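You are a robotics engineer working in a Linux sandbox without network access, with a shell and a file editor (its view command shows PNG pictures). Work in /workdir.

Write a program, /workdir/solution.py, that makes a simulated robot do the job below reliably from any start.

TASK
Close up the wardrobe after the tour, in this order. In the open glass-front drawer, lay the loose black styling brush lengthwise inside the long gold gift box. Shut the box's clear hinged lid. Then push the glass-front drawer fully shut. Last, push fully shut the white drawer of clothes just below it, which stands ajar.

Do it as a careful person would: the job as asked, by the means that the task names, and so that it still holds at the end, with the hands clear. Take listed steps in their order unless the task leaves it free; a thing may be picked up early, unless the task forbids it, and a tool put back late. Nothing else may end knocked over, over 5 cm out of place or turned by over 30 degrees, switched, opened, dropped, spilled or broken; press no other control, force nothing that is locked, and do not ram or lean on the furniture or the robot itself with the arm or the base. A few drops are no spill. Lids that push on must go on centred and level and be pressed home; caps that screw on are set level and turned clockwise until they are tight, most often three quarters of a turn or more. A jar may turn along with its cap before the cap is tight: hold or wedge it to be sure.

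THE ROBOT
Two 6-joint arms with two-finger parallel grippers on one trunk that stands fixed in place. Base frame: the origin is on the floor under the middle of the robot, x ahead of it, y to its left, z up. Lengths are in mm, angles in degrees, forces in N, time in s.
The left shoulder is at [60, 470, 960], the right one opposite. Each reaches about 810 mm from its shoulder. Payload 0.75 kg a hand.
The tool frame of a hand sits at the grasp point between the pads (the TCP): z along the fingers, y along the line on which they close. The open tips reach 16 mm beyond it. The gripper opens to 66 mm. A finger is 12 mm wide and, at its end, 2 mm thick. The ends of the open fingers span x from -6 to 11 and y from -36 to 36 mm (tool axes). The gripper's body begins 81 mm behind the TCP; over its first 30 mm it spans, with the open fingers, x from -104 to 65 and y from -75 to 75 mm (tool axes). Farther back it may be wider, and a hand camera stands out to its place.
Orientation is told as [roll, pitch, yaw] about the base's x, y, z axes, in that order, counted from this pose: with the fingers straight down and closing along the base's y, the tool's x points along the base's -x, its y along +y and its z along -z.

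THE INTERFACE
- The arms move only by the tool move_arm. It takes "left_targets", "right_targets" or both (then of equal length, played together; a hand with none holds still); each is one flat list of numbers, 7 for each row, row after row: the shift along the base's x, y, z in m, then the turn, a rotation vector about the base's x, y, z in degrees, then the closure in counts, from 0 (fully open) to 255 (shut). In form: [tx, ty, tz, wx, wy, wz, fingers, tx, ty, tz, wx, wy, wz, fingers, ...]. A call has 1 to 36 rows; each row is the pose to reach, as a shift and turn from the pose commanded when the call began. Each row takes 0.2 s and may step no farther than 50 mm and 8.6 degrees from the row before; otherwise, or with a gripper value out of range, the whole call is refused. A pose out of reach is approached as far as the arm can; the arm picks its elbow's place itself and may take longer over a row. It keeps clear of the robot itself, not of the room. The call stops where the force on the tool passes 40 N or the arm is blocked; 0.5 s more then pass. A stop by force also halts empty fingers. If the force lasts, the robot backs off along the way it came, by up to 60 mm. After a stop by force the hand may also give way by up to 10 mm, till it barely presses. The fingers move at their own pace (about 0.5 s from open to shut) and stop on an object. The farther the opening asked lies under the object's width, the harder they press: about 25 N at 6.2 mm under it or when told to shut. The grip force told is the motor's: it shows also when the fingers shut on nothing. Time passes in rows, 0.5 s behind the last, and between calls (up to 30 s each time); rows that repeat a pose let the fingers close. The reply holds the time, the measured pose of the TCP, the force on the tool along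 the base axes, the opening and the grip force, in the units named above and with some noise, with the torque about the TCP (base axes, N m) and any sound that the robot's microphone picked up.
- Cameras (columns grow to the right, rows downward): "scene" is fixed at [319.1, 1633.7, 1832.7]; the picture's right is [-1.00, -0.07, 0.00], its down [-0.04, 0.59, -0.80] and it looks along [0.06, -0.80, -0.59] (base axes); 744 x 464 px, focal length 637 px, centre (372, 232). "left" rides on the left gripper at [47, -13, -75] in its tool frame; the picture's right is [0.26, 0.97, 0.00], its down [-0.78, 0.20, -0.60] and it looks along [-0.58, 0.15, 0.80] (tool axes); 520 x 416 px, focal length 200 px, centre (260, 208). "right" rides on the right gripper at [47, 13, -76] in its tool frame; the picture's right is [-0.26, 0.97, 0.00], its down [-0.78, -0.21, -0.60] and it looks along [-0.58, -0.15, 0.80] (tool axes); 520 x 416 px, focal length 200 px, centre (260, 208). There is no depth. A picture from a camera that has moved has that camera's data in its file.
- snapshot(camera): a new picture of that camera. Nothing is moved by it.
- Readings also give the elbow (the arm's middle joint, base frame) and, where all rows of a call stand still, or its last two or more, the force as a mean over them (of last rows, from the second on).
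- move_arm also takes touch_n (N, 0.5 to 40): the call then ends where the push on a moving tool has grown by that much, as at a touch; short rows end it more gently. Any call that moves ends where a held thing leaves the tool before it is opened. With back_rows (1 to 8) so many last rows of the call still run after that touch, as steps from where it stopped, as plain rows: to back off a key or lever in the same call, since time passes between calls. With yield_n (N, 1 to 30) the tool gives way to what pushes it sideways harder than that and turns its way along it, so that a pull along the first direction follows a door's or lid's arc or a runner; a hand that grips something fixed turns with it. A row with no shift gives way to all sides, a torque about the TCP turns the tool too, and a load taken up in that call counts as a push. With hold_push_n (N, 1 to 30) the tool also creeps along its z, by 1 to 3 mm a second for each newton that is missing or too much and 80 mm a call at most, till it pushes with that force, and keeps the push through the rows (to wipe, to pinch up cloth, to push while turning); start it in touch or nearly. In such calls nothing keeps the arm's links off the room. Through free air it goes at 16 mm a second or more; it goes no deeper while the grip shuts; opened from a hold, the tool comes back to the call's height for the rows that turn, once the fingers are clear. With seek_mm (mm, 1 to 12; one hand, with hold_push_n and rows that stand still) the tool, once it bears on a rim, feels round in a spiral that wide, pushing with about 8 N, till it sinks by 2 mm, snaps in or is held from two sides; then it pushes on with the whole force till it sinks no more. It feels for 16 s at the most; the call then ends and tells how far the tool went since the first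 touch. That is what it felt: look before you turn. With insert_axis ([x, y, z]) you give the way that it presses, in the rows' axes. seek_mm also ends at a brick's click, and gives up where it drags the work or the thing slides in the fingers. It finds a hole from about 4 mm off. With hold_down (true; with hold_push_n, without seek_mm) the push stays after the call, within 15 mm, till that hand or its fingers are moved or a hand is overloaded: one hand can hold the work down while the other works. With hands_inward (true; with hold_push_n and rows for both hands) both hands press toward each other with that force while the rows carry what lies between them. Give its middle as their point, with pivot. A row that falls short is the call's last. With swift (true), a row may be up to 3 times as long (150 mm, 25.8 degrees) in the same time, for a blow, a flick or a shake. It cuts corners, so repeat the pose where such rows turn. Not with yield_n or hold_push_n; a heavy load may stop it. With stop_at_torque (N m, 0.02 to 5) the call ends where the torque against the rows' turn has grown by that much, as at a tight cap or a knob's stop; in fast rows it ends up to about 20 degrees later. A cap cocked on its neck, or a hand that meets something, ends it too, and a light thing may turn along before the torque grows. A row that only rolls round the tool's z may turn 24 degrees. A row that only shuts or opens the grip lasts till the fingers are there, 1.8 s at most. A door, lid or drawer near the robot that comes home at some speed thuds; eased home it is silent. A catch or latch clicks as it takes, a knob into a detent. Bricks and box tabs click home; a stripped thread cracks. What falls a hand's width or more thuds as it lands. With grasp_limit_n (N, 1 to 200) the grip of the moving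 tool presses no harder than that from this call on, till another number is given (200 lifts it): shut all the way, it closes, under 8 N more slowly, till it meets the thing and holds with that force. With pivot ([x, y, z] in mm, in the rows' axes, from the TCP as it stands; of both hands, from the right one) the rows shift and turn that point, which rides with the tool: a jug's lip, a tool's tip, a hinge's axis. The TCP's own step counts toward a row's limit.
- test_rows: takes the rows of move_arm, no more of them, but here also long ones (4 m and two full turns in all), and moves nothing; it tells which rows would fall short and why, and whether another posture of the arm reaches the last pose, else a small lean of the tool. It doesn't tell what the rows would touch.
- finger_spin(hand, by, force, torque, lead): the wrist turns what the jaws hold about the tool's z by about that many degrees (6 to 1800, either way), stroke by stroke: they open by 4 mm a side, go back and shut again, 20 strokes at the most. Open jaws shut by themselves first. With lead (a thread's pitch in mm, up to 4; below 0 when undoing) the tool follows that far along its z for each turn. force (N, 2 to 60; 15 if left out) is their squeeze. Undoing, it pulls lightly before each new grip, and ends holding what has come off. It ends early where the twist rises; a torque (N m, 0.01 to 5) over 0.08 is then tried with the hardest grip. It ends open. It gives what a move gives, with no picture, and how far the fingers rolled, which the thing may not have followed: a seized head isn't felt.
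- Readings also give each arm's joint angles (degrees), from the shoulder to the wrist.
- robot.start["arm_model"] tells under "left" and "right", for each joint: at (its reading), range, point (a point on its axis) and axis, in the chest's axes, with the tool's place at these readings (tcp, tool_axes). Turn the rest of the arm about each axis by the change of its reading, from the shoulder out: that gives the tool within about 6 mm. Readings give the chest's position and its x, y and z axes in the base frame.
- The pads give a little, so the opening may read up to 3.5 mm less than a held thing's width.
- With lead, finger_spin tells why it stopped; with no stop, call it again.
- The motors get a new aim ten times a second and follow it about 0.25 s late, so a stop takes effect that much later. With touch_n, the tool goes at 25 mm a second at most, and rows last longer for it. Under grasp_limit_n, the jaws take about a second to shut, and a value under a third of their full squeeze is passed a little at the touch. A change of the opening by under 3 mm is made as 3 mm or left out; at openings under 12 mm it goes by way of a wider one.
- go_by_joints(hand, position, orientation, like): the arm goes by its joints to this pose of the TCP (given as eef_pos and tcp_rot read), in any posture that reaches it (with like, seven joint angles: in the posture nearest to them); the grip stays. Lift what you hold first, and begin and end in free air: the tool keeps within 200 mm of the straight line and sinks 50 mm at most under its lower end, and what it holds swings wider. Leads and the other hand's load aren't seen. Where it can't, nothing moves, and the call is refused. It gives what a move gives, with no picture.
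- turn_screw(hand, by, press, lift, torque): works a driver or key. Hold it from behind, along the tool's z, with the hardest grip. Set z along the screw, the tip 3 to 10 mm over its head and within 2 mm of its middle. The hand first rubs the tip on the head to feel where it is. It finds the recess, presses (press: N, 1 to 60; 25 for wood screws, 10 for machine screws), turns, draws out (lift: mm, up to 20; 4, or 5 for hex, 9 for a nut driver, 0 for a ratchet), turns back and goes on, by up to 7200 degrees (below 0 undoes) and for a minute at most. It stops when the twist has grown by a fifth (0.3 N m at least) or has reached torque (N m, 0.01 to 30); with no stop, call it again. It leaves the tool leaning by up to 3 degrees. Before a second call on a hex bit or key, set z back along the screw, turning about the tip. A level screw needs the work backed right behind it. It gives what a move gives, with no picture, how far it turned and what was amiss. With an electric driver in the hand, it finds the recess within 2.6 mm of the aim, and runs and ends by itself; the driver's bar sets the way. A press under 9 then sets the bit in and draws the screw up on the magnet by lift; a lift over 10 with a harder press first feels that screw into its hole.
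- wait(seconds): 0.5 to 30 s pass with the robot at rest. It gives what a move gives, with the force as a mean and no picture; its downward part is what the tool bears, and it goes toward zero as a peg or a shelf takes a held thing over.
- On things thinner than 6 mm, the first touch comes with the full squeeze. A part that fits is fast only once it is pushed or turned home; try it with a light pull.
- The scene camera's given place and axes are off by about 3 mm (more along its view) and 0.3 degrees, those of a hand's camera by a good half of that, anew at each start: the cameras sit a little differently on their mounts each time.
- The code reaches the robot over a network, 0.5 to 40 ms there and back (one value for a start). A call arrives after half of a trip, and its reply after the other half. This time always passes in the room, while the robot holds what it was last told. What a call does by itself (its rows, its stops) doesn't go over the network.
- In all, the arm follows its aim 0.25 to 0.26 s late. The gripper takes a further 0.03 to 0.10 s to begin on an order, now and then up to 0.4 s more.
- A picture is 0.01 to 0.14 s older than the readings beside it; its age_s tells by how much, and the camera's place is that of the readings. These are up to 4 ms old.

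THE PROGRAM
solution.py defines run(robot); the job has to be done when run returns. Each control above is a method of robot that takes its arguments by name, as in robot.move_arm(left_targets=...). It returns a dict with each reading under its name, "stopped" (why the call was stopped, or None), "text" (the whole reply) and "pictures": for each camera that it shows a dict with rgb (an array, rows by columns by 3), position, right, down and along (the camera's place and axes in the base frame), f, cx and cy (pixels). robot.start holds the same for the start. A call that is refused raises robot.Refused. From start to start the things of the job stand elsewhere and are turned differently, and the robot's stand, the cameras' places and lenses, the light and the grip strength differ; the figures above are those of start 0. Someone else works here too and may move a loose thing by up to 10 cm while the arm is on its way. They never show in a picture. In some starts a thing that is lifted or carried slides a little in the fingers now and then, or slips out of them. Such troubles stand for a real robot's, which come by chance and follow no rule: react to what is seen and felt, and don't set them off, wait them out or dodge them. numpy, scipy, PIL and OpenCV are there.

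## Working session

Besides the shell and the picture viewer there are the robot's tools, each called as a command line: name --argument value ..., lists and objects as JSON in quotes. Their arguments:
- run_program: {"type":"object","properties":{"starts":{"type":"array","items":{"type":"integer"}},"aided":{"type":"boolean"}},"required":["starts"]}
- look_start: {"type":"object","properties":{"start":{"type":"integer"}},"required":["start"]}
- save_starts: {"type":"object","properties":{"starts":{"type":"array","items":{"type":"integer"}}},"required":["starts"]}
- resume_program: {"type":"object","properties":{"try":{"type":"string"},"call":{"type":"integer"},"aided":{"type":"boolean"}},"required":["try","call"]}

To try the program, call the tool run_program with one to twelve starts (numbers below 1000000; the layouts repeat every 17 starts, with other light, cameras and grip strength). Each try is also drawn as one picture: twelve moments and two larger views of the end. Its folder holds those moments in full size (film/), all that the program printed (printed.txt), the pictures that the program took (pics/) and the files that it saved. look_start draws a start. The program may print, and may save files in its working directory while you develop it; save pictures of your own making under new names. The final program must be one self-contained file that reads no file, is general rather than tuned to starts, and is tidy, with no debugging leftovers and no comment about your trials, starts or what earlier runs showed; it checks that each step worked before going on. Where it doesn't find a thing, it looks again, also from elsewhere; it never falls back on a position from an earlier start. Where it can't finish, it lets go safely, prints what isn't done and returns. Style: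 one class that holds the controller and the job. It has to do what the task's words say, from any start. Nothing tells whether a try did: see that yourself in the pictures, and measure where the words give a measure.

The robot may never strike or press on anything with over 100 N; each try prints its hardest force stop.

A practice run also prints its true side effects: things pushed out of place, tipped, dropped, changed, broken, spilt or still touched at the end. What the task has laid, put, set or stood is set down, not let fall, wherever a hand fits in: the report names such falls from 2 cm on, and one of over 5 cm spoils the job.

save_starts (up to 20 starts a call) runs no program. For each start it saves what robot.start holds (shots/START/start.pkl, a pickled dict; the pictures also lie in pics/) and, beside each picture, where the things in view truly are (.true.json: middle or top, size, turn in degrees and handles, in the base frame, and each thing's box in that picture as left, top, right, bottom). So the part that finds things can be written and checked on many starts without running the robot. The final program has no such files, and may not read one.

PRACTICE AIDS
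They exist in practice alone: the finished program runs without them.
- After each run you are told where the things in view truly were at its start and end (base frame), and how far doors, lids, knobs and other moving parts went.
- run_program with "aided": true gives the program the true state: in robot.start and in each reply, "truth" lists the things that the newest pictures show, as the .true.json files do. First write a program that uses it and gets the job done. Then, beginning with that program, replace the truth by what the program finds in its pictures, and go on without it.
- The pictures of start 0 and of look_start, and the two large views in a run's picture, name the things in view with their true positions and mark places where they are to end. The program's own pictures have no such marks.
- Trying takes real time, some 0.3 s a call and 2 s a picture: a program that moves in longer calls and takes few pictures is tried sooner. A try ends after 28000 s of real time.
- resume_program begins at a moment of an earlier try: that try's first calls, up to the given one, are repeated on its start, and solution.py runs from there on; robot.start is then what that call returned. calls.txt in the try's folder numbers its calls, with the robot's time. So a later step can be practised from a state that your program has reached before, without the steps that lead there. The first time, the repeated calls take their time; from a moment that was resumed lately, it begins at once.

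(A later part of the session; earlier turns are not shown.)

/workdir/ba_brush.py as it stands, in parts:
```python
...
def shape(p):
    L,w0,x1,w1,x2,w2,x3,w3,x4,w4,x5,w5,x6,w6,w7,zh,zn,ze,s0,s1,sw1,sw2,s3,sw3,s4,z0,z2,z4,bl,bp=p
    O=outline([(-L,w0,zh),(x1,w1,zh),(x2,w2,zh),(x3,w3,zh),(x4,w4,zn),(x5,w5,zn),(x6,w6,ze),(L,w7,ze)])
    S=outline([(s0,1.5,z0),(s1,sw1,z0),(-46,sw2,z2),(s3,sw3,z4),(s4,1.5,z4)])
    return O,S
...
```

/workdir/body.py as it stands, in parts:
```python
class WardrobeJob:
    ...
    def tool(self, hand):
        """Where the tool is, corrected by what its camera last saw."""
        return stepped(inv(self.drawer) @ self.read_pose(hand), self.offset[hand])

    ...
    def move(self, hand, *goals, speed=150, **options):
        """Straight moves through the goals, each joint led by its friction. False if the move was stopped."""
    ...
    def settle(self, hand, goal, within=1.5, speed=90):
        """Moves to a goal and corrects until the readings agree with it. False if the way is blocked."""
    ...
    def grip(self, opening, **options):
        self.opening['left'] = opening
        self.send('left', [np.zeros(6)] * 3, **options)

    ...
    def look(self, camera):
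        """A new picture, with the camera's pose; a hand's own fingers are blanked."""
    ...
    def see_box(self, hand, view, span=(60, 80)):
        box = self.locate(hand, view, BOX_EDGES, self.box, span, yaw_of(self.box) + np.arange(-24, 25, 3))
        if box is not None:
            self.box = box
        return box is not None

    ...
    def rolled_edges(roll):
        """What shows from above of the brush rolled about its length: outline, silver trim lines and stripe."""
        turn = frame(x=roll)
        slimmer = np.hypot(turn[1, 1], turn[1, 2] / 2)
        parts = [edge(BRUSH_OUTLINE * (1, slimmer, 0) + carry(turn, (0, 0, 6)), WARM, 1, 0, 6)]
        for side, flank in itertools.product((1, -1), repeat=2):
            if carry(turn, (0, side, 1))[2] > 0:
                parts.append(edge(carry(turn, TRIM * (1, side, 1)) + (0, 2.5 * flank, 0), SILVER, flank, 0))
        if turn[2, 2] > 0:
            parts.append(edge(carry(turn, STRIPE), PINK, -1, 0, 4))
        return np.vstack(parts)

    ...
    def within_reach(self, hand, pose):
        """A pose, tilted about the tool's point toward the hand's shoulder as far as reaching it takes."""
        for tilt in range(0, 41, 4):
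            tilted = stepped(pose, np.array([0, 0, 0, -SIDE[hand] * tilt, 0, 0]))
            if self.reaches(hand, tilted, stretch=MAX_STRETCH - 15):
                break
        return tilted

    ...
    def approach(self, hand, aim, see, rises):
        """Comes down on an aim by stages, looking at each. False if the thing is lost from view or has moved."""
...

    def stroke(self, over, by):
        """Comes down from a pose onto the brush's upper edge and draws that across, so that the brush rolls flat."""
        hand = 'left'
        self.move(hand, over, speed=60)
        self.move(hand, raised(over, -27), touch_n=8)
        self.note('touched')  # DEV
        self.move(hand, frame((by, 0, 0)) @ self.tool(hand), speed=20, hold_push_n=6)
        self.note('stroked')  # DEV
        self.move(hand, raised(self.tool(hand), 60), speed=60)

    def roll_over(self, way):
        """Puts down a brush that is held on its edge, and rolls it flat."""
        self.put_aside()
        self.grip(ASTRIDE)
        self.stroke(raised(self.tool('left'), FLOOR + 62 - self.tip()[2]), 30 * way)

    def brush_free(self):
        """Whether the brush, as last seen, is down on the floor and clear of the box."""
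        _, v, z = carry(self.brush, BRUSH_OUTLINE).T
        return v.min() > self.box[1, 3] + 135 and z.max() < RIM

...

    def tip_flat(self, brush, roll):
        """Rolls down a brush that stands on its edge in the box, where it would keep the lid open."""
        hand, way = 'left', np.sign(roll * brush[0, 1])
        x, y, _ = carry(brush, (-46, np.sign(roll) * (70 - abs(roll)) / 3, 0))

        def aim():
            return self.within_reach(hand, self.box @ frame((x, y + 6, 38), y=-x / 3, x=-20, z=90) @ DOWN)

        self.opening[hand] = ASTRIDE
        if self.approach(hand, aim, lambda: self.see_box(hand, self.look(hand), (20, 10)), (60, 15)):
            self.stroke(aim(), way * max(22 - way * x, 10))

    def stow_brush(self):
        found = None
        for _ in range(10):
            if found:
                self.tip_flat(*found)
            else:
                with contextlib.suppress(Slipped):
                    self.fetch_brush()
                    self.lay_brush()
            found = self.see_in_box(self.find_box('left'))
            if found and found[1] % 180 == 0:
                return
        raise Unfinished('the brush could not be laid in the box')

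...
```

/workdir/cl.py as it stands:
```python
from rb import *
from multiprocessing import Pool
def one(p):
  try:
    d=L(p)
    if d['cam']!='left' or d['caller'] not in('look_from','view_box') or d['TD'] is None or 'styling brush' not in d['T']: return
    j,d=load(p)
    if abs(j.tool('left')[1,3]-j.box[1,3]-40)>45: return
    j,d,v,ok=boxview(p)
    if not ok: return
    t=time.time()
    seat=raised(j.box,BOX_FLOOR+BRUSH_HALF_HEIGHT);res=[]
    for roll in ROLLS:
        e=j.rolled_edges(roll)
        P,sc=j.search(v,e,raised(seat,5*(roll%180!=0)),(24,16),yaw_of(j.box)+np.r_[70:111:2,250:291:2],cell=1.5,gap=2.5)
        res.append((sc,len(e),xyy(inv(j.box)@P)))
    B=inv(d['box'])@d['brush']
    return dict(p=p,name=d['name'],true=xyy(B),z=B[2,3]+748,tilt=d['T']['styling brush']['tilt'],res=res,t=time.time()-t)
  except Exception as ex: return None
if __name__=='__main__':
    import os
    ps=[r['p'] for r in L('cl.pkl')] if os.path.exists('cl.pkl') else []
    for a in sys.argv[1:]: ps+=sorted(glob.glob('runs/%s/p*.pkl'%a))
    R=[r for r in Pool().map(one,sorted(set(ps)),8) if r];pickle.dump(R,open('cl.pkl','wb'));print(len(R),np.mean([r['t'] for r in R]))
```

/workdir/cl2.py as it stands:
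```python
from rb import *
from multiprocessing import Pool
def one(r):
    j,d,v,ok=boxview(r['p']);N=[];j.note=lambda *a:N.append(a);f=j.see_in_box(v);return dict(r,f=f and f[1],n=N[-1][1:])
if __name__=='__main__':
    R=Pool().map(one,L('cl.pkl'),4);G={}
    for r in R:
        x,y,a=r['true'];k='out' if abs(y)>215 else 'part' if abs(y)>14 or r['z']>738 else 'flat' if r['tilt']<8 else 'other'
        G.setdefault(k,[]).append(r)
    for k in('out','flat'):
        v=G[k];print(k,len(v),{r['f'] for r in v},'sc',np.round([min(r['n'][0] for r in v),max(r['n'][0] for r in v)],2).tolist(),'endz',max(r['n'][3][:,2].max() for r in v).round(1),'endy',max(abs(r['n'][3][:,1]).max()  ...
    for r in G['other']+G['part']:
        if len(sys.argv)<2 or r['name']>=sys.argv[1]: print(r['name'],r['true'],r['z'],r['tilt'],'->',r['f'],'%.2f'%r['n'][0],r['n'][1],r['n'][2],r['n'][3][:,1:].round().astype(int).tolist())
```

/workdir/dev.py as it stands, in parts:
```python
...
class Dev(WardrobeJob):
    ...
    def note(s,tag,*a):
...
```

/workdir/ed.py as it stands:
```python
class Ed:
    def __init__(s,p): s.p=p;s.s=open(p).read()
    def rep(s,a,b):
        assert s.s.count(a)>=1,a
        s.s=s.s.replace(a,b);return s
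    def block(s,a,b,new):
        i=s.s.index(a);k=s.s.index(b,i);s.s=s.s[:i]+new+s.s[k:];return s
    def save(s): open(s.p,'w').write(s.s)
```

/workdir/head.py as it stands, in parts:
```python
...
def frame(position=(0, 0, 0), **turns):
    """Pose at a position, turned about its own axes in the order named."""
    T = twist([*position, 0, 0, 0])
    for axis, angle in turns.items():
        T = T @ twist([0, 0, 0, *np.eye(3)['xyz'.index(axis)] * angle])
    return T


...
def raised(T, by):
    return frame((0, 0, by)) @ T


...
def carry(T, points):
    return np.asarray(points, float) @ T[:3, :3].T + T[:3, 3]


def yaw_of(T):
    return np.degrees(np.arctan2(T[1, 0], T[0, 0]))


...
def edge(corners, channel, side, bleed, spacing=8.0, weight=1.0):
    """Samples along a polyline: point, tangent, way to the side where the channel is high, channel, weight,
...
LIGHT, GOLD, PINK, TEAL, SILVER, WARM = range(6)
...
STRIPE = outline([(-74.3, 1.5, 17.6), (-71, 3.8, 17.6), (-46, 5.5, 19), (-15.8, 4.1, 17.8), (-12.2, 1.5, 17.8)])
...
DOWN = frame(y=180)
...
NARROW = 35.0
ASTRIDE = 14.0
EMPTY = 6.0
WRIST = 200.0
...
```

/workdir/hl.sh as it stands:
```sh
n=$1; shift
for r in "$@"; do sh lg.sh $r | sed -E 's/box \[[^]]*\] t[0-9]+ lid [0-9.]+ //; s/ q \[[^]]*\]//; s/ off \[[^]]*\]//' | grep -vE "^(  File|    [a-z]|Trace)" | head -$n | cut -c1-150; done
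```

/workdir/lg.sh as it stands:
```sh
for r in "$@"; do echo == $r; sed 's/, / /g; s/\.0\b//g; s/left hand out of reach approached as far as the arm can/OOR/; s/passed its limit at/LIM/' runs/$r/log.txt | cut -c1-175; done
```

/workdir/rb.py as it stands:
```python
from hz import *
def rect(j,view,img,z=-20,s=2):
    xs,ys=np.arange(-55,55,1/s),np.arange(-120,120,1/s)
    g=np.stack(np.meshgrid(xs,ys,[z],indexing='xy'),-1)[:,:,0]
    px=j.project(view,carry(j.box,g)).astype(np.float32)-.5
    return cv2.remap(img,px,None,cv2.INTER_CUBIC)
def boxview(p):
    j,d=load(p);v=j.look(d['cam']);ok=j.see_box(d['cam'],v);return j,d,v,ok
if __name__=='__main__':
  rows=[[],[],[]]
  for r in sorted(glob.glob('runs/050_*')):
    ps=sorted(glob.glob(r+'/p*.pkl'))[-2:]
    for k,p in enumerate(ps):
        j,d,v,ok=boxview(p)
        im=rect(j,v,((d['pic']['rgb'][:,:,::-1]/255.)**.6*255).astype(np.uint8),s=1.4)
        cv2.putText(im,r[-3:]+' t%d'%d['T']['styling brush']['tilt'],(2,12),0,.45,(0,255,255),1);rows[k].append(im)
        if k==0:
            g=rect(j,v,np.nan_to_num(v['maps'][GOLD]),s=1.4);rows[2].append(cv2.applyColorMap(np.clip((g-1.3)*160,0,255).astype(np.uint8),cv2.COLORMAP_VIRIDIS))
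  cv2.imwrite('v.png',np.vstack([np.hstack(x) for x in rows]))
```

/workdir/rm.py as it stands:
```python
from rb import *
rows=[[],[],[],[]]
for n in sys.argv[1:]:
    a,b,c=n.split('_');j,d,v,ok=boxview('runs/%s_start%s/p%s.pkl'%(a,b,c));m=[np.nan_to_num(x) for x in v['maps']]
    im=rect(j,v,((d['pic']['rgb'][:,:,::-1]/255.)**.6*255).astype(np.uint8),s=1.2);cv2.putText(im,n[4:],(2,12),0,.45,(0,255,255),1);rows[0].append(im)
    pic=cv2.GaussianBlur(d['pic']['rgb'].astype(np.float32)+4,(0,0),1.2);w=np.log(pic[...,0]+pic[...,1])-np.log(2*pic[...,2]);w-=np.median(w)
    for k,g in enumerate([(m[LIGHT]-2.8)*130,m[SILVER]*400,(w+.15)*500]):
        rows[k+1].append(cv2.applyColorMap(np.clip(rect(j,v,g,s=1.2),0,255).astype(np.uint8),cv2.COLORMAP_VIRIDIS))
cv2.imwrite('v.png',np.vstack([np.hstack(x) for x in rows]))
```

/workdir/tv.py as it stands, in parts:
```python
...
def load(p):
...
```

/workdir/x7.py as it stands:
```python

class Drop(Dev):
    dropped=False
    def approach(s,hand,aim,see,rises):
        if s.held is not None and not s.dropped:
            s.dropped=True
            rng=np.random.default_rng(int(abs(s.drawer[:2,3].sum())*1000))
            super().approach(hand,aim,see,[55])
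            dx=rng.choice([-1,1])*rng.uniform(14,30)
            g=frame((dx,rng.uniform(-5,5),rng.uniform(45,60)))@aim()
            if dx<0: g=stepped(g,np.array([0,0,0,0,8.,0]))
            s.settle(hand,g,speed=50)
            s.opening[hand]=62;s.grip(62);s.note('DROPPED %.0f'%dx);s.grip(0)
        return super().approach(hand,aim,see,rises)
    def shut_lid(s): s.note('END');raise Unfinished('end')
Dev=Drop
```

run_program --starts '[303,304,306,307,308]' --aided true

```text
start 303: the program ran to its end; ended at 94 s after 82 calls; force stops 0; side effects: none; picture: runs/051_start303/film.png
truly, at the start (base frame, mm): styling brush middle [337.0, 179.0, 705.0], turned -102.0 degrees; gift box middle [288.0, -149.0, 717.0], turned -89.0 degrees; gift box lid middle [351.0, -150.0, 794.0], turned to 110.0 degrees (shut 0.0, open 130.0); glass-front drawer middle [504.0, 187.0, 709.0], slid to 360.0 (shut 0.0, open 420.0); microphone case middle [505.0, 397.0, 781.0], turned -85.0 degrees; battery case middle [463.0, 51.0, 728.0], turned -88.0 degrees; mascara tube middle [289.0, -21.0, 694.0], turned -88.0 degrees; rolled socks middle [767.0, 239.0, 905.0], turned -60.0 degrees; ring light case middle [575.0, 402.0, 723.0], turned -89.0 degrees; camera middle [628.0, 88.0, 730.0], turned -79.0 degrees; memory card case middle [379.0, 465.0, 708.0], turned -89.0 degrees; headphones middle [550.0, -158.0, 722.0], turned -89.0 degrees; rolled belt middle [798.0, 59.0, 899.0], turned -79.0 degrees; sock drawer middle [826.0, 190.0, 912.0], slid to 0.0 (shut 0.0, open 420.0)
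truly, at the end (base frame, mm): styling brush middle [332.0, -141.0, 725.0], turned -87.0 degrees; gift box middle [316.0, -148.0, 717.0], turned -90.0 degrees; gift box lid middle [380.0, -149.0, 793.0], turned to 111.7 degrees (shut 0.0, open 130.0); glass-front drawer middle [504.0, 187.0, 709.0], slid to 360.0 (shut 0.0, open 420.0); sweater drawer middle [736.0, 189.0, 523.0], slid to 90.0 (shut 0.0, open 420.0); mascara tube middle [289.0, -21.0, 694.0], turned -88.0 degrees; headphones middle [550.0, -158.0, 722.0], turned -89.0 degrees; battery case middle [463.0, 51.0, 728.0], turned -88.0 degrees; plug charger middle [679.0, -62.0, 698.0], turned -59.0 degrees; camera middle [628.0, 88.0, 730.0], turned -79.0 degrees; wristwatch middle [750.0, -141.0, 885.0], turned 1.0 degrees
truly, parts that move: gift box lid turns from 0 (shut) to 130 (open) degrees: 110 at the start, 110 to 130 on the way, 111.7 at the end; glass-front drawer slides from 0 (shut) to 420 (open) mm: 360 at the start, 360 to 360 on the way, 360 at the end; sock drawer slides from 0 (shut) to 420 (open) mm: 0 at the start, 0 to 0 on the way, 0 at the end; sweater drawer slides from 0 (shut) to 420 (open) mm: 90 at the start, 90 to 90 on the way, 90 at the end
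Stopped: end. Not done: shutting the box's lid, shutting the glass-front drawer, shutting the white drawer.

start 304: the program ran to its end; ended at 94 s after 81 calls; force stops 0; side effects: none; picture: runs/051_start304/film.png
truly, at the start (base frame, mm): styling brush middle [324.0, 340.0, 705.0], turned -87.0 degrees; gift box middle [341.0, -52.0, 717.0], turned -85.0 degrees; gift box lid middle [405.0, -48.0, 794.0], turned to 110.0 degrees (shut 0.0, open 130.0); glass-front drawer middle [529.0, 300.0, 709.0], slid to 360.0 (shut 0.0, open 420.0); rolled socks middle [677.0, 364.0, 905.0], turned -84.0 degrees; rolled socks middle [666.0, 474.0, 905.0], turned -91.0 degrees; microphone case middle [512.0, 510.0, 781.0], turned -81.0 degrees; rolled belt middle [703.0, 186.0, 899.0], turned -85.0 degrees; rolled socks middle [656.0, 583.0, 905.0], turned -98.0 degrees; mascara tube middle [332.0, 75.0, 694.0], turned -84.0 degrees; battery case middle [499.0, 162.0, 728.0], turned -84.0 degrees; ring light case middle [581.0, 521.0, 723.0], turned -85.0 degrees; memory card case middle [381.0, 567.0, 708.0], turned -85.0 degrees; headphones middle [604.0, -39.0, 722.0], turned -85.0 degrees; rolled socks middle [646.0, 693.0, 905.0], turned -105.0 degrees; camera middle [660.0, 212.0, 730.0], turned -75.0 degrees
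truly, at the end (base frame, mm): styling brush middle [376.0, -50.0, 725.0], turned -90.0 degrees; gift box middle [369.0, -49.0, 717.0], turned -85.0 degrees; gift box lid middle [446.0, -44.0, 786.0], turned to 130.0 degrees (shut 0.0, open 130.0); glass-front drawer middle [529.0, 300.0, 709.0], slid to 360.0 (shut 0.0, open 420.0); mascara tube middle [332.0, 75.0, 694.0], turned -84.0 degrees; headphones middle [604.0, -39.0, 722.0], turned -85.0 degrees; battery case middle [499.0, 162.0, 728.0], turned -84.0 degrees; rolled belt middle [703.0, 186.0, 899.0], turned -85.0 degrees; plug charger middle [724.0, 67.0, 698.0], turned -55.0 degrees; camera middle [660.0, 212.0, 730.0], turned -75.0 degrees
truly, parts that move: gift box lid turns from 0 (shut) to 130 (open) degrees: 110 at the start, 110 to 130 on the way, 130 at the end; glass-front drawer slides from 0 (shut) to 420 (open) mm: 360 at the start, 360 to 360 on the way, 360 at the end
Stopped: end. Not done: shutting the box's lid, shutting the glass-front drawer, shutting the white drawer.

start 306: the program ran to its end; ended at 239 s after 223 calls; force stops 0; side effects: none; picture: runs/051_start306/film.png
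truly, at the start (base frame, mm): styling brush middle [409.0, 519.0, 705.0], turned -105.0 degrees; gift box middle [347.0, 149.0, 717.0], turned -95.0 degrees; gift box lid middle [410.0, 142.0, 794.0], turned to 110.0 degrees (shut 0.0, open 130.0); glass-front drawer middle [596.0, 461.0, 709.0], slid to 360.0 (shut 0.0, open 420.0); mascara tube middle [361.0, 276.0, 694.0], turned -94.0 degrees; headphones middle [607.0, 114.0, 722.0], turned -95.0 degrees; battery case middle [542.0, 330.0, 728.0], turned -94.0 degrees
truly, at the end (base frame, mm): styling brush middle [358.0, 136.0, 731.0], turned 86.0 degrees; gift box middle [371.0, 142.0, 717.0], turned -97.0 degrees; gift box lid middle [448.0, 131.0, 786.0], turned to 130.0 degrees (shut 0.0, open 130.0); glass-front drawer middle [596.0, 461.0, 709.0], slid to 360.0 (shut 0.0, open 420.0); sweater drawer middle [827.0, 440.0, 523.0], slid to 90.0 (shut 0.0, open 420.0); mascara tube middle [361.0, 276.0, 694.0], turned -94.0 degrees; headphones middle [607.0, 114.0, 722.0], turned -95.0 degrees; battery case middle [542.0, 330.0, 728.0], turned -94.0 degrees; plug charger middle [745.0, 196.0, 698.0], turned -65.0 degrees; camera middle [709.0, 350.0, 730.0], turned -85.0 degrees; wristwatch middle [808.0, 110.0, 885.0], turned -5.0 degrees; shoe wax lid middle [670.0, -510.0, 867.0], turned -95.0 degrees; tin of shoe wax middle [670.0, -510.0, 860.0], turned -95.0 degrees
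truly, parts that move: gift box lid turns from 0 (shut) to 130 (open) degrees: 110 at the start, 110 to 130 on the way, 130 at the end; glass-front drawer slides from 0 (shut) to 420 (open) mm: 360 at the start, 360 to 360 on the way, 360 at the end; sweater drawer slides from 0 (shut) to 420 (open) mm: 90 at the start, 90 to 90 on the way, 90 at the end
Stopped: the brush could not be laid in the box. Not done: laying the brush in the gift box, shutting the box's lid, shutting the glass-front drawer, shutting the white drawer.

start 307: the program ran to its end; ended at 86 s after 76 calls; force stops 0; side effects: none; picture: runs/051_start307/film.png
truly, at the start (base frame, mm): styling brush middle [316.0, 295.0, 705.0], turned -104.0 degrees; gift box middle [340.0, -88.0, 717.0], turned -85.0 degrees; gift box lid middle [403.0, -84.0, 794.0], turned to 110.0 degrees (shut 0.0, open 130.0); glass-front drawer middle [529.0, 264.0, 709.0], slid to 360.0 (shut 0.0, open 420.0); mascara tube middle [331.0, 39.0, 694.0], turned -84.0 degrees; battery case middle [499.0, 125.0, 728.0], turned -84.0 degrees; headphones middle [602.0, -76.0, 722.0], turned -85.0 degrees
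truly, at the end (base frame, mm): styling brush middle [360.0, -97.0, 725.0], turned -77.0 degrees; gift box middle [368.0, -89.0, 717.0], turned -84.0 degrees; gift box lid middle [445.0, -82.0, 786.0], turned to 130.0 degrees (shut 0.0, open 130.0); glass-front drawer middle [529.0, 264.0, 709.0], slid to 360.0 (shut 0.0, open 420.0); mascara tube middle [331.0, 39.0, 694.0], turned -84.0 degrees; headphones middle [602.0, -76.0, 722.0], turned -85.0 degrees; battery case middle [499.0, 125.0, 728.0], turned -84.0 degrees; plug charger middle [723.0, 30.0, 698.0], turned -55.0 degrees; camera middle [660.0, 175.0, 730.0], turned -75.0 degrees
truly, parts that move: gift box lid turns from 0 (shut) to 130 (open) degrees: 110 at the start, 110 to 130 on the way, 130 at the end; glass-front drawer slides from 0 (shut) to 420 (open) mm: 360 at the start, 360 to 360 on the way, 360 at the end
Stopped: end. Not done: shutting the box's lid, shutting the glass-front drawer, shutting the white drawer.

start 308: the program ran to its end; ended at 242 s after 227 calls; force stops 0; side effects: none; picture: runs/051_start308/film.png
truly, at the start (base frame, mm): styling brush middle [335.0, 258.0, 705.0], turned 132.0 degrees; gift box middle [356.0, -124.0, 717.0], turned -85.0 degrees; gift box lid middle [419.0, -119.0, 794.0], turned to 110.0 degrees (shut 0.0, open 130.0); glass-front drawer middle [544.0, 228.0, 709.0], slid to 360.0 (shut 0.0, open 420.0); mascara tube middle [346.0, 3.0, 694.0], turned -84.0 degrees; headphones middle [618.0, -112.0, 722.0], turned -85.0 degrees; battery case middle [514.0, 90.0, 728.0], turned -84.0 degrees
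truly, at the end (base frame, mm): styling brush middle [365.0, -129.0, 730.0], turned -82.0 degrees; gift box middle [375.0, -121.0, 717.0], turned -83.0 degrees; gift box lid middle [452.0, -113.0, 786.0], turned to 130.0 degrees (shut 0.0, open 130.0); glass-front drawer middle [544.0, 228.0, 709.0], slid to 360.0 (shut 0.0, open 420.0); sweater drawer middle [775.0, 249.0, 523.0], slid to 90.0 (shut 0.0, open 420.0); mascara tube middle [346.0, 3.0, 694.0], turned -84.0 degrees; headphones middle [618.0, -112.0, 722.0], turned -85.0 degrees; battery case middle [514.0, 90.0, 728.0], turned -84.0 degrees; plug charger middle [739.0, -5.0, 698.0], turned -55.0 degrees; camera middle [675.0, 140.0, 730.0], turned -75.0 degrees
truly, parts that move: gift box lid turns from 0 (shut) to 130 (open) degrees: 110 at the start, 110 to 130 on the way, 130 at the end; glass-front drawer slides from 0 (shut) to 420 (open) mm: 360 at the start, 360 to 360 on the way, 360 at the end; sweater drawer slides from 0 (shut) to 420 (open) mm: 90 at the start, 90 to 90 on the way, 90 at the end
Stopped: the brush could not be laid in the box. Not done: laying the brush in the gift box, shutting the box's lid, shutting the glass-front drawer, shutting the white drawer.
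```

```bash
cd /workdir; cat > al.sh <<'E'
for r in runs/$1*; do echo == $r; sh hl.sh 400 $(basename $r) | sed -n '/DROPPED/,$p' | grep -vE ' [lr] box .* sh [0-9.]+ \[|held sh| brush z' | sed -E 's/ \[\[.*//' | head -${2:-14}; done
E
sh al.sh 051
```

```text
== runs/051_start303
  > DROPPED 20 89.5 [109.6 -306.9 796.1] F [-1.4 1.5 -0.4] w 62.4 brush [106.6 -326.2 -87.6 725] t0
SEATED sc 0.74 roll 0 [16.5 7.5 -88]
  > END 92.7 [88.2 -313.2 883.9] F [14.1 -26.1 -3] w 65.9 brush [106.6 -326.2 -87.6 725] t0
== runs/051_start304
  > DROPPED 23 88.6 [111.8 -305.2 805.3] F [-12 13.5 1.8] w 62.7 brush [97.8 -334.5 -95.2 725] t0
SEATED sc 0.72 roll 0 [7.5 -0 -94]
  > END 92.2 [85.9 -304.3 874.1] F [2.5 -4.4 6.1] w 66.1 brush [97.8 -334.5 -95.2 725] t0
== runs/051_start306
  > DROPPED -26 131.5 [63.2 -346 803] F [4.9 -2.6 0.4] w 61.8 brush [72.4 -328.6 89.2 728] t64
SEATED sc 0.55 roll 58 [-18 7.5 90]
  !! 142.4 left [349 116.3 770.5] [-2.2 1.6 0] row 1 (left hand):  changed by as much as was asked []
  > touched 142.4 [71.9 -365.8 773.4] F [-2.2 1.6 0] w 14.4 brush [71.4 -328.7 90.2 728] t64
  > stroked 143.5 [67.7 -368.2 772.8] F [13.9 -7.3 2.6] w 14 brush [71.5 -329.7 89.2 730] t58
SEATED sc 0.52 roll 58 [-18 2.8 90]
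  !! 155.4 left [347 111.5 770.3] [-3.9 2.9 0.2] row 1 (left hand):  changed by as much as was asked []
  > touched 155.4 [70.8 -371.5 773.6] F [-3.9 2.9 0.2] w 13.6 brush [71.6 -330.7 89.2 730] t58
  > stroked 156.5 [66.3 -372.2 773.3] F [13.9 -5.9 1.4] w 13.8 brush [70.6 -330.7 89.2 730] t56
SEATED sc 0.54 roll 58 [-16.5 -0.3 90]
  !! 167.4 left [343.4 99.6 769] [7.1 -7.8 -4.9] row 1 (left hand):  changed by as much as was asked []
  > touched 167.4 [67.8 -376.5 772.8] F [7.1 -7.8 -4.9] w 14 brush [71.7 -331.7 88.2 730] t58
  > stroked 168.6 [61.4 -375.7 773.5] F [13.4 -6.8 0.5] w 14.4 brush [68.7 -331.9 88.2 731] t51
SEATED sc 0.53 roll 58 [-13.5 1.2 90]
== runs/051_start307
  > DROPPED -24 55 [67.7 -314.9 796.8] F [-8.8 13.3 1.3] w 62 brush [90.8 -333.9 -86.2 730] t58
SEATED sc 0.49 roll -58 [1.5 4.5 -86]
  !! 66.5 left [354 -26.4 773.6] [-1.5 1 -3.5] row 1 (left hand):  changed by as much as was asked []
  > touched 66.5 [78.9 -276 774.7] F [-1.5 1 -3.5] w 14.4 brush [90.8 -333.9 -86.2 730] t58
  > stroked 68.1 [65 -284.1 773.7] F [6.7 -9.5 0.2] w 14.4 brush [86.2 -340.5 -85.2 731] t46
SEATED sc 0.52 roll -58 [-0 -1.5 -88]
  !! 78.7 left [356.1 -35.7 774.8] [7.4 -11.7 -4.2] row 1 (left hand):  changed by as much as was asked []
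  > touched 78.7 [80.5 -284.5 775.8] F [7.4 -11.7 -4.2] w 14 brush [92.4 -339.1 -85.2 730] t58
  > stroked 80.2 [66.8 -290.7 773.2] F [9.2 -11.7 1.2] w 14 brush [87.8 -344.7 -84.2 731] t43
SEATED sc 0.72 roll 0 [-9.1 -7.4 -84]
  > END 84.3 [83.9 -310.1 880.2] F [2.9 -5.6 4.3] w 65.8 brush [80.9 -344 -82.2 725] t0
== runs/051_start308
  > DROPPED -26 123.5 [60.2 -307.4 793.9] F [-3.4 7.3 1.6] w 62.6 brush [71.4 -338.1 -90.2 730] t58
SEATED sc 0.49 roll 58 [-13.5 -2.9 -90]
  !! 134.6 left [365.6 -68.8 778.6] [6.3 -9.9 -3.7] row 1 (left hand):  changed by as much as was asked []
  > touched 134.6 [73.8 -279.3 775.2] F [6.3 -9.9 -3.7] w 13.6 brush [71.4 -338.1 -90.2 730] t58
  > stroked 136.8 [104.3 -289.8 757.1] F [-19.1 24.7 4.6] w 13.6 brush [71.4 -338.1 -90.2 730] t58
SEATED sc 0.49 roll -58 [-16.6 -5.9 -90]
  !! 149.5 left [357.5 -72.8 773.3] [9.5 -14 -3.6] row 1 (left hand):  changed by as much as was asked []
  > touched 149.5 [64.6 -282.8 769.1] F [9.5 -14 -3.6] w 13.6 brush [71.4 -338.1 -90.2 730] t58
  > stroked 150.6 [55.6 -288.1 768.8] F [13.6 -17.8 -4.6] w 13.6 brush [69.1 -340.9 -89.2 730] t54
SEATED sc 0.50 roll -58 [-16.6 -7.3 -90]
  !! 162 left [358.9 -77.6 771.1] [1.8 -4.1 -1.2] row 1 (left hand):  changed by as much as was asked []
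  > touched 162 [65.8 -286.2 767.3] F [1.8 -4.1 -1.2] w 13.9 brush [71.2 -340.1 -89.2 730] t58
  > stroked 163.1 [62.2 -288.2 768] F [14.5 -14.3 1.2] w 13.9 brush [70.2 -340 -89.2 730] t55
SEATED sc 0.49 roll -58 [-16.6 -7.3 -90]
```

```bash
cd /workdir; sh lg.sh 051_start308 | grep -B1 SEATED | grep -E "l box" | head -3 | cut -c1-30; sed -i 's/for k,g in enumerate(\[(m\[LIGHT\]-2.8)\*130/for k,g in enumerate([m[PINK]*300/' rm.py; OMP_NUM_THREADS=1 python cl.py '051*';  OMP_NUM_THREADS=1 python cl2.py 051 | sed 's/\.0\b//g;s/, / /g; s/\[\[.*//' | awk 'NR<3 || NR%3==0'
```

```text
 24 l box z871 sc 0.83 gl 0.06
 27 l box z873 sc 0.86 gl 0.06
 30 l box z873 sc 0.86 gl 0.06
189 0.5412089080406876
out 102 {None} sc [0.03999999910593033 0.20999999344348907] endz -21.2 endy 131.3
flat 35 {0} sc [0.6000000238418579 0.7699999809265137] endz -18.6 endy 107.1
051_306_025 [-18.5 4.1 90] 728 64 -> 58 0.55 58 [-18 7.5 90] 
051_306_034 [-13.3 1.4 90] 730 58 -> 58 0.53 58 [-13.5 1.2 90] 
051_306_043 [-6.2 -6.8 90] 730 58 -> 58 0.53 58 [-5.9 -6.1 90] 
051_307_014 [1.2 1.9 -86] 730 58 -> -58 0.49 -58 [1.5 4.5 -86] 
051_308_027 [-16.5 -4.3 -91] 730 58 -> -58 0.49 -58 [-16.6 -5.9 -90] 
051_308_036 [-13 -7.5 -90] 729 63 -> -58 0.50 -58 [-10.7 -7.2 -90] 
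051_308_045 [-10.8 -5.7 -89] 730 58 -> -58 0.50 -58 [-10.7 -5.6 -90] 
```

```bash
cd /workdir; python - <<'E'
import pickle,numpy as np
np.set_printoptions(precision=0,suppress=True)
for r in pickle.load(open('cl.pkl','rb')):
    if 40<r['tilt']<80 and abs(r['true'][1])<20 and (r['name']<'051_306_03' or '051_307'<r['name']<'051_308_031'): print(r['name'],np.array([(q[0]-.15)*q[1] for q in r['res']]))
E
python rm.py 051_308_024 051_308_027 051_306_025 051_307_014 050_304_014 032_36_014; python -c "
import cv2;i=cv2.imread('v.png');h=i.shape[0]//2;import numpy as np;cv2.imwrite('v.png',np.hstack([i[:h],i[h:]]))"
```

```text
032_36_014 [22. 19. 27. 54. 32. 32.]
050_303_022 [16. 18. 60. 41. 43. 23.]
050_303_023 [20. 17. 67. 40. 45. 22.]
050_304_014 [21. 20. 23. 42. 29. 31.]
050_304_015 [22. 22. 30. 57. 28. 28.]
050_306_013 [27. 18. 40. 55. 26. 38.]
050_306_014 [22. 19. 42. 50. 26. 40.]
050_307_016 [20. 19. 65. 35. 28. 28.]
050_307_017 [24. 21. 63. 31. 26. 36.]
050_308_020 [29. 25. 60. 41. 33. 32.]
050_308_021 [30. 30. 68. 41. 35. 35.]
051_306_025 [27. 22. 59. 42. 35. 17.]
051_306_028 [26. 21. 55. 41. 26. 22.]
051_307_014 [25. 18. 37. 51. 36. 34.]
051_307_017 [27. 20. 43. 55. 35. 38.]
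051_308_024 [24. 23. 51. 51. 25. 43.]
051_308_027 [21. 22. 49. 51. 24. 43.]
051_308_030 [19. 23. 43. 52. 21. 46.]
```

View /workdir/v.png

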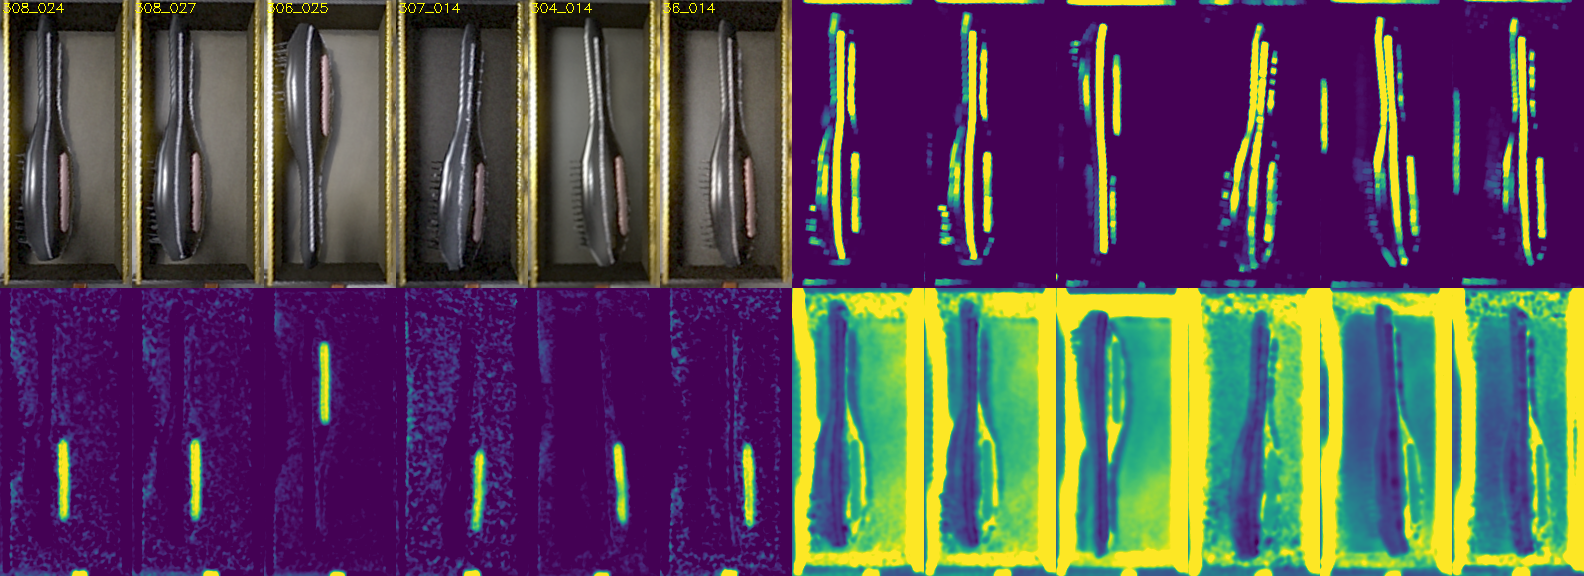

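```bash
cd /workdir; python - <<'E'
from ed import Ed
e=Ed('body.py');old=open('body_v6.py').read()
e.rep("parts.append(edge(carry(turn, STRIPE), PINK, -1, 0, 4))","parts.append(edge(carry(turn, STRIPE) + np.sign(STRIPE) * (0, 1.2, 0), PINK, -1, 0, 2))")
e.block("    def stroke(self","    def brush_free",old[old.index("    def roll_over"):old.index("    def brush_free")])
e.block("    def tip_flat(self","    def stow_brush",'''    def reach_into_box(self, place, opening, yaw=90):
        """Brings the fingers, closing across the box, down to a place in its frame. False if they don't get there."""
        hand = 'left'
        self.opening[hand] = opening
        return (self.approach(hand, lambda: self.in_box(place, yaw),
                              lambda: self.see_box(hand, self.look(hand), (20, 10)), (70, 35))
                and self.settle(hand, self.in_box(place, yaw), within=3, speed=40))

    def in_box(self, place, yaw=90):
        """Tool pose at a place in the box's frame, leaning so that the hand's body stays between glass and lid."""
        lean = np.clip(-0.8 * place[0], -14, 14)
        return self.within_reach('left', self.box @ frame(place, y=lean, x=-15, z=yaw) @ DOWN)

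    def tip_flat(self, brush, roll):
        """Rolls down a brush that stands on its edge in the box, where it would keep the lid open.

        With room on the bristles' side its top is swept that way; otherwise it is swung from the wall by its neck."""
        hand, way = 'left', np.sign(roll * brush[0, 1])
        head, neck = carry(brush, [(-46, 0, 0), (35, -4 * np.sign(roll), 0)])
        if way * head[0] < -5:
            start, end = ((np.clip(head[0] + way * (by - abs(roll) / 3), -36, 36), head[1] + 5, z)
                          for by, z in ((10, 18), (55, 12)))
            if self.reach_into_box(start, 0):
                self.note('at top')  # DEV
                self.move(hand, self.in_box(end), speed=25)
                self.note('swept')  # DEV
        elif self.reach_into_box((*neck[:2], -8), 28, yaw_of(brush) % 180):
            self.note('at neck')  # DEV
            self.grip(0, grasp_limit_n=12)
            self.note('pinched')  # DEV
            self.move(hand, self.in_box((-16 * way, neck[1], -6)), speed=25)
            self.note('swung')  # DEV
            self.grip(28, grasp_limit_n=200)
        self.move(hand, raised(self.tool(hand), 60), speed=60)

''')
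e.save()
Ed('head.py').rep("ASTRIDE = 14.0\n","").save()
Ed('x7.py').rep("rng.uniform(14,30)","rng.uniform(24,28)").save()
E
OMP_NUM_THREADS=1 python cl.py; python - <<'E'
import pickle,numpy as np
np.set_printoptions(precision=0,suppress=True)
m=[]
for r in pickle.load(open('/workdir/cl.pkl','rb')):
    if 40<r['tilt'] and abs(r['true'][1])<20: s=np.array([(q[0]-.15)*q[1] for q in r['res']]);m.append((np.diff(np.sort(s))[-1],r['name'],r['tilt'],s))
for x in sorted(m)[:11]: print(*x[1:])
E
OMP_NUM_THREADS=1 python cl2.py | sed 's/\.0\b//g;s/, / /g' | grep -E "^(out|flat)|None" | head -12; sh mk.sh x7.py
```

```text
189 0.6121192495658915
051_306_049 42 [72. 31. 79. 36. 25. 21.]
049_1001_038 113 [-1. 16.  8.  1. 23.  6.]
050_301_049 174 [ 4. 21.  4.  0. 12.  7.]
049_1001_035 112 [ 3. 15.  8. -4. 24.  3.]
050_301_050 174 [ 0. 23. -2.  2. 11. 13.]
049_1001_020 112 [ 8. 14.  8. -3. 25.  2.]
049_1001_019 112 [ 3. 17.  9. -5. 28.  8.]
049_1001_030 112 [ 2. 13. 11. -3. 25.  2.]
049_1001_025 112 [ 5. 13.  8. -6. 26.  1.]
051_308_036 63 [33. 20. 43. 77. 39. 42.]
050_306_014 67 [30. 19. 38. 77. 26. 40.]
out 102 {None} sc [0.05000000074505806 0.20999999344348907] endz -16.7 endy 131.3
flat 35 {0} sc [0.6399999856948853 0.8100000023841858] endz -18.7 endy 106.7
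038_25_015 [16 27.5 -89] 740 20 -> None 0.61 0 [14.7 25.7 -88] [[125 1] [-68 -25]]
038_3_019 [9.4 154.8 -94] 733 21 -> None 0.20 180 [-16.4 -4.7 -100] [[91 -22] [-101 -25]]
038_3_032 [5 143.9 -101] 736 23 -> None 0.21 112 [-15 2.8 -96] [[98 -18] [-95 -19]]
038_3_045 [4.4 212 -92] 706 1 -> None 0.20 180 [-16.6 5.7 102] [[-90 -23] [100 -24]]
038_8_021 [11.3 179.7 -87] 729 18 -> None 0.08 180 [-11.2 -33.3 -108] [[58 -24] [-126 -21]]
038_8_028 [7.7 76.8 95] 744 14 -> None 0.48 0 [16.7 -8.6 -84] [[88 -22] [-105 -35]]
039_25_003 [16 27.5 -89] 740 20 -> None 0.58 0 [15.9 25.9 -88] [[121 -4] [-72 -25]]
040_8_002 [7.7 76.8 95] 744 14 -> None 0.48 0 [15.1 -4.1 -84] [[89 -28] [-104 -28]]
040_8_034 [11.3 214.7 -84] 705 0 -> None 0.05 180 [3.2 -10.4 -108] [[82 -23] [-102 -23]]
041_8_002 [7.7 76.8 95] 744 14 -> None 0.47 0 [15.1 -5.6 -84] [[88 -24] [-105 -34]]
```

run_program --starts '[304,306,307,308,310]' --aided true

```text
start 304: the program ran to its end; ended at 220 s after 203 calls; force stops 7, the hardest at 54 N; side effects: none; picture: runs/052_start304/film.png
truly, at the start (base frame, mm): styling brush middle [324.0, 340.0, 705.0], turned -87.0 degrees; gift box middle [341.0, -52.0, 717.0], turned -85.0 degrees; gift box lid middle [405.0, -48.0, 794.0], turned to 110.0 degrees (shut 0.0, open 130.0); glass-front drawer middle [529.0, 300.0, 709.0], slid to 360.0 (shut 0.0, open 420.0); rolled socks middle [677.0, 364.0, 905.0], turned -84.0 degrees; rolled socks middle [666.0, 474.0, 905.0], turned -91.0 degrees; microphone case middle [512.0, 510.0, 781.0], turned -81.0 degrees; rolled belt middle [703.0, 186.0, 899.0], turned -85.0 degrees; rolled socks middle [656.0, 583.0, 905.0], turned -98.0 degrees; mascara tube middle [332.0, 75.0, 694.0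], turned -84.0 degrees; battery case middle [499.0, 162.0, 728.0], turned -84.0 degrees; ring light case middle [581.0, 521.0, 723.0], turned -85.0 degrees; memory card case middle [381.0, 567.0, 708.0], turned -85.0 degrees; headphones middle [604.0, -39.0, 722.0], turned -85.0 degrees; rolled socks middle [646.0, 693.0, 905.0], turned -105.0 degrees; camera middle [660.0, 212.0, 730.0], turned -75.0 degrees
truly, at the end (base frame, mm): styling brush middle [365.0, -54.0, 722.0], turned -82.0 degrees; gift box middle [348.0, -48.0, 717.0], turned -91.0 degrees; gift box lid middle [426.0, -50.0, 786.0], turned to 130.0 degrees (shut 0.0, open 130.0); glass-front drawer middle [528.0, 300.0, 709.0], slid to 361.1 (shut 0.0, open 420.0); mascara tube middle [331.0, 75.0, 694.0], turned -84.0 degrees; headphones middle [603.0, -39.0, 722.0], turned -85.0 degrees; battery case middle [498.0, 162.0, 728.0], turned -84.0 degrees; rolled belt middle [703.0, 186.0, 899.0], turned -85.0 degrees; plug charger middle [723.0, 67.0, 698.0], turned -55.0 degrees; camera middle [659.0, 212.0, 730.0], turned -75.0 degrees
truly, parts that move: gift box lid turns from 0 (shut) to 130 (open) degrees: 110 at the start, 110 to 130 on the way, 130 at the end; glass-front drawer slides from 0 (shut) to 420 (open) mm: 360 at the start, 360 to 361.1 on the way, 361.1 at the end
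Stopped: the brush could not be laid in the box. Not done: laying the brush in the gift box, shutting the box's lid, shutting the glass-front drawer, shutting the white drawer.

start 306: the program ran to its end; ended at 60 s after 55 calls; force stops 0; side effects: none; picture: runs/052_start306/film.png
truly, at the start (base frame, mm): styling brush middle [409.0, 519.0, 705.0], turned -105.0 degrees; gift box middle [347.0, 149.0, 717.0], turned -95.0 degrees; gift box lid middle [410.0, 142.0, 794.0], turned to 110.0 degrees (shut 0.0, open 130.0); glass-front drawer middle [596.0, 461.0, 709.0], slid to 360.0 (shut 0.0, open 420.0); mascara tube middle [361.0, 276.0, 694.0], turned -94.0 degrees; headphones middle [607.0, 114.0, 722.0], turned -95.0 degrees; battery case middle [542.0, 330.0, 728.0], turned -94.0 degrees
truly, at the end (base frame, mm): styling brush middle [390.0, 136.0, 722.0], turned -94.0 degrees; gift box middle [377.0, 145.0, 717.0], turned -96.0 degrees; gift box lid middle [454.0, 135.0, 786.0], turned to 130.0 degrees (shut 0.0, open 130.0); glass-front drawer middle [596.0, 461.0, 709.0], slid to 360.0 (shut 0.0, open 420.0); sweater drawer middle [827.0, 440.0, 523.0], slid to 90.0 (shut 0.0, open 420.0); mascara tube middle [361.0, 276.0, 694.0], turned -94.0 degrees; headphones middle [607.0, 114.0, 722.0], turned -95.0 degrees; battery case middle [542.0, 330.0, 728.0], turned -94.0 degrees; plug charger middle [745.0, 196.0, 698.0], turned -65.0 degrees; camera middle [709.0, 350.0, 730.0], turned -85.0 degrees; wristwatch middle [808.0, 110.0, 885.0], turned -5.0 degrees; shoe wax lid middle [670.0, -510.0, 867.0], turned -95.0 degrees; tin of shoe wax middle [670.0, -510.0, 860.0], turned -95.0 degrees
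truly, parts that move: gift box lid turns from 0 (shut) to 130 (open) degrees: 110 at the start, 110 to 130 on the way, 130 at the end; glass-front drawer slides from 0 (shut) to 420 (open) mm: 360 at the start, 360 to 360 on the way, 360 at the end; sweater drawer slides from 0 (shut) to 420 (open) mm: 90 at the start, 90 to 90 on the way, 90 at the end
Stopped: end. Not done: shutting the box's lid, shutting the glass-front drawer, shutting the white drawer.

start 307: the program ran to its end; ended at 108 s after 83 calls; force stops 0; side effects: none; picture: runs/052_start307/film.png
truly, at the start (base frame, mm): styling brush middle [316.0, 295.0, 705.0], turned -104.0 degrees; gift box middle [340.0, -88.0, 717.0], turned -85.0 degrees; gift box lid middle [403.0, -84.0, 794.0], turned to 110.0 degrees (shut 0.0, open 130.0); glass-front drawer middle [529.0, 264.0, 709.0], slid to 360.0 (shut 0.0, open 420.0); mascara tube middle [331.0, 39.0, 694.0], turned -84.0 degrees; battery case middle [499.0, 125.0, 728.0], turned -84.0 degrees; headphones middle [602.0, -76.0, 722.0], turned -85.0 degrees
truly, at the end (base frame, mm): styling brush middle [347.0, -93.0, 725.0], turned 100.0 degrees; gift box middle [366.0, -85.0, 717.0], turned -85.0 degrees; gift box lid middle [443.0, -78.0, 786.0], turned to 130.0 degrees (shut 0.0, open 130.0); glass-front drawer middle [529.0, 264.0, 709.0], slid to 360.0 (shut 0.0, open 420.0); mascara tube middle [331.0, 39.0, 694.0], turned -84.0 degrees; headphones middle [602.0, -76.0, 722.0], turned -85.0 degrees; battery case middle [499.0, 125.0, 728.0], turned -84.0 degrees; plug charger middle [723.0, 30.0, 698.0], turned -55.0 degrees; camera middle [660.0, 175.0, 730.0], turned -75.0 degrees
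truly, parts that move: gift box lid turns from 0 (shut) to 130 (open) degrees: 110 at the start, 110 to 130 on the way, 130 at the end; glass-front drawer slides from 0 (shut) to 420 (open) mm: 360 at the start, 360 to 360 on the way, 360 at the end
Stopped: end. Not done: shutting the box's lid, shutting the glass-front drawer, shutting the white drawer.

start 308: the program ran to its end; ended at 282 s after 232 calls; force stops 17, the hardest at 49 N; side effects: none; picture: runs/052_start308/film.png
truly, at the start (base frame, mm): styling brush middle [335.0, 258.0, 705.0], turned 132.0 degrees; gift box middle [356.0, -124.0, 717.0], turned -85.0 degrees; gift box lid middle [419.0, -119.0, 794.0], turned to 110.0 degrees (shut 0.0, open 130.0); glass-front drawer middle [544.0, 228.0, 709.0], slid to 360.0 (shut 0.0, open 420.0); mascara tube middle [346.0, 3.0, 694.0], turned -84.0 degrees; headphones middle [618.0, -112.0, 722.0], turned -85.0 degrees; battery case middle [514.0, 90.0, 728.0], turned -84.0 degrees
truly, at the end (base frame, mm): styling brush middle [372.0, -101.0, 730.0], turned -75.0 degrees; gift box middle [385.0, -96.0, 717.0], turned -79.0 degrees; gift box lid middle [462.0, -81.0, 786.0], turned to 130.0 degrees (shut 0.0, open 130.0); glass-front drawer middle [544.0, 228.0, 709.0], slid to 359.9 (shut 0.0, open 420.0); sweater drawer middle [775.0, 249.0, 523.0], slid to 90.0 (shut 0.0, open 420.0); mascara tube middle [342.0, 18.0, 694.0], turned -78.0 degrees; battery case middle [514.0, 90.0, 728.0], turned -84.0 degrees; headphones middle [618.0, -112.0, 722.0], turned -85.0 degrees; camera middle [676.0, 140.0, 730.0], turned -75.0 degrees; plug charger middle [739.0, -5.0, 698.0], turned -55.0 degrees
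truly, parts that move: gift box lid turns from 0 (shut) to 130 (open) degrees: 110 at the start, 110 to 130 on the way, 130 at the end; glass-front drawer slides from 0 (shut) to 420 (open) mm: 360 at the start, 359.9 to 360 on the way, 359.9 at the end; sweater drawer slides from 0 (shut) to 420 (open) mm: 90 at the start, 90 to 90 on the way, 90 at the end
Stopped: the brush could not be laid in the box. Not done: laying the brush in the gift box, shutting the box's lid, shutting the glass-front drawer, shutting the white drawer.

start 310: the program ran to its end; ended at 158 s after 122 calls; force stops 0; side effects: gold box was pushed out of place; picture: runs/052_start310/film.png
truly, at the start (base frame, mm): styling brush middle [372.0, 362.0, 705.0], turned -79.0 degrees; gift box middle [315.0, -35.0, 717.0], turned -94.0 degrees; gift box lid middle [378.0, -40.0, 794.0], turned to 110.0 degrees (shut 0.0, open 130.0); glass-front drawer middle [556.0, 284.0, 709.0], slid to 360.0 (shut 0.0, open 420.0); microphone case middle [572.0, 493.0, 781.0], turned -90.0 degrees; mascara tube middle [326.0, 92.0, 694.0], turned -93.0 degrees; headphones middle [576.0, -63.0, 722.0], turned -94.0 degrees; battery case middle [505.0, 152.0, 728.0], turned -93.0 degrees; memory card case middle [452.0, 571.0, 708.0], turned -94.0 degrees; ring light case middle [642.0, 493.0, 723.0], turned -94.0 degrees
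truly, at the end (base frame, mm): styling brush middle [398.0, -54.0, 722.0], turned 83.0 degrees; gift box middle [381.0, -46.0, 717.0], turned -93.0 degrees; gift box lid middle [456.0, -51.0, 788.0], turned to 126.1 degrees (shut 0.0, open 130.0); glass-front drawer middle [556.0, 284.0, 709.0], slid to 359.8 (shut 0.0, open 420.0); sweater drawer middle [787.0, 269.0, 523.0], slid to 90.0 (shut 0.0, open 420.0); mascara tube middle [326.0, 92.0, 694.0], turned -93.0 degrees; headphones middle [576.0, -63.0, 722.0], turned -94.0 degrees; battery case middle [505.0, 152.0, 728.0], turned -93.0 degrees; camera middle [672.0, 176.0, 730.0], turned -84.0 degrees
truly, parts that move: gift box lid turns from 0 (shut) to 130 (open) degrees: 110 at the start, 110 to 130 on the way, 126.1 at the end; glass-front drawer slides from 0 (shut) to 420 (open) mm: 360 at the start, 359.8 to 360 on the way, 359.8 at the end; sweater drawer slides from 0 (shut) to 420 (open) mm: 90 at the start, 90 to 90 on the way, 90 at the end
Stopped: end. Not done: shutting the box's lid, shutting the glass-front drawer, shutting the white drawer.
```

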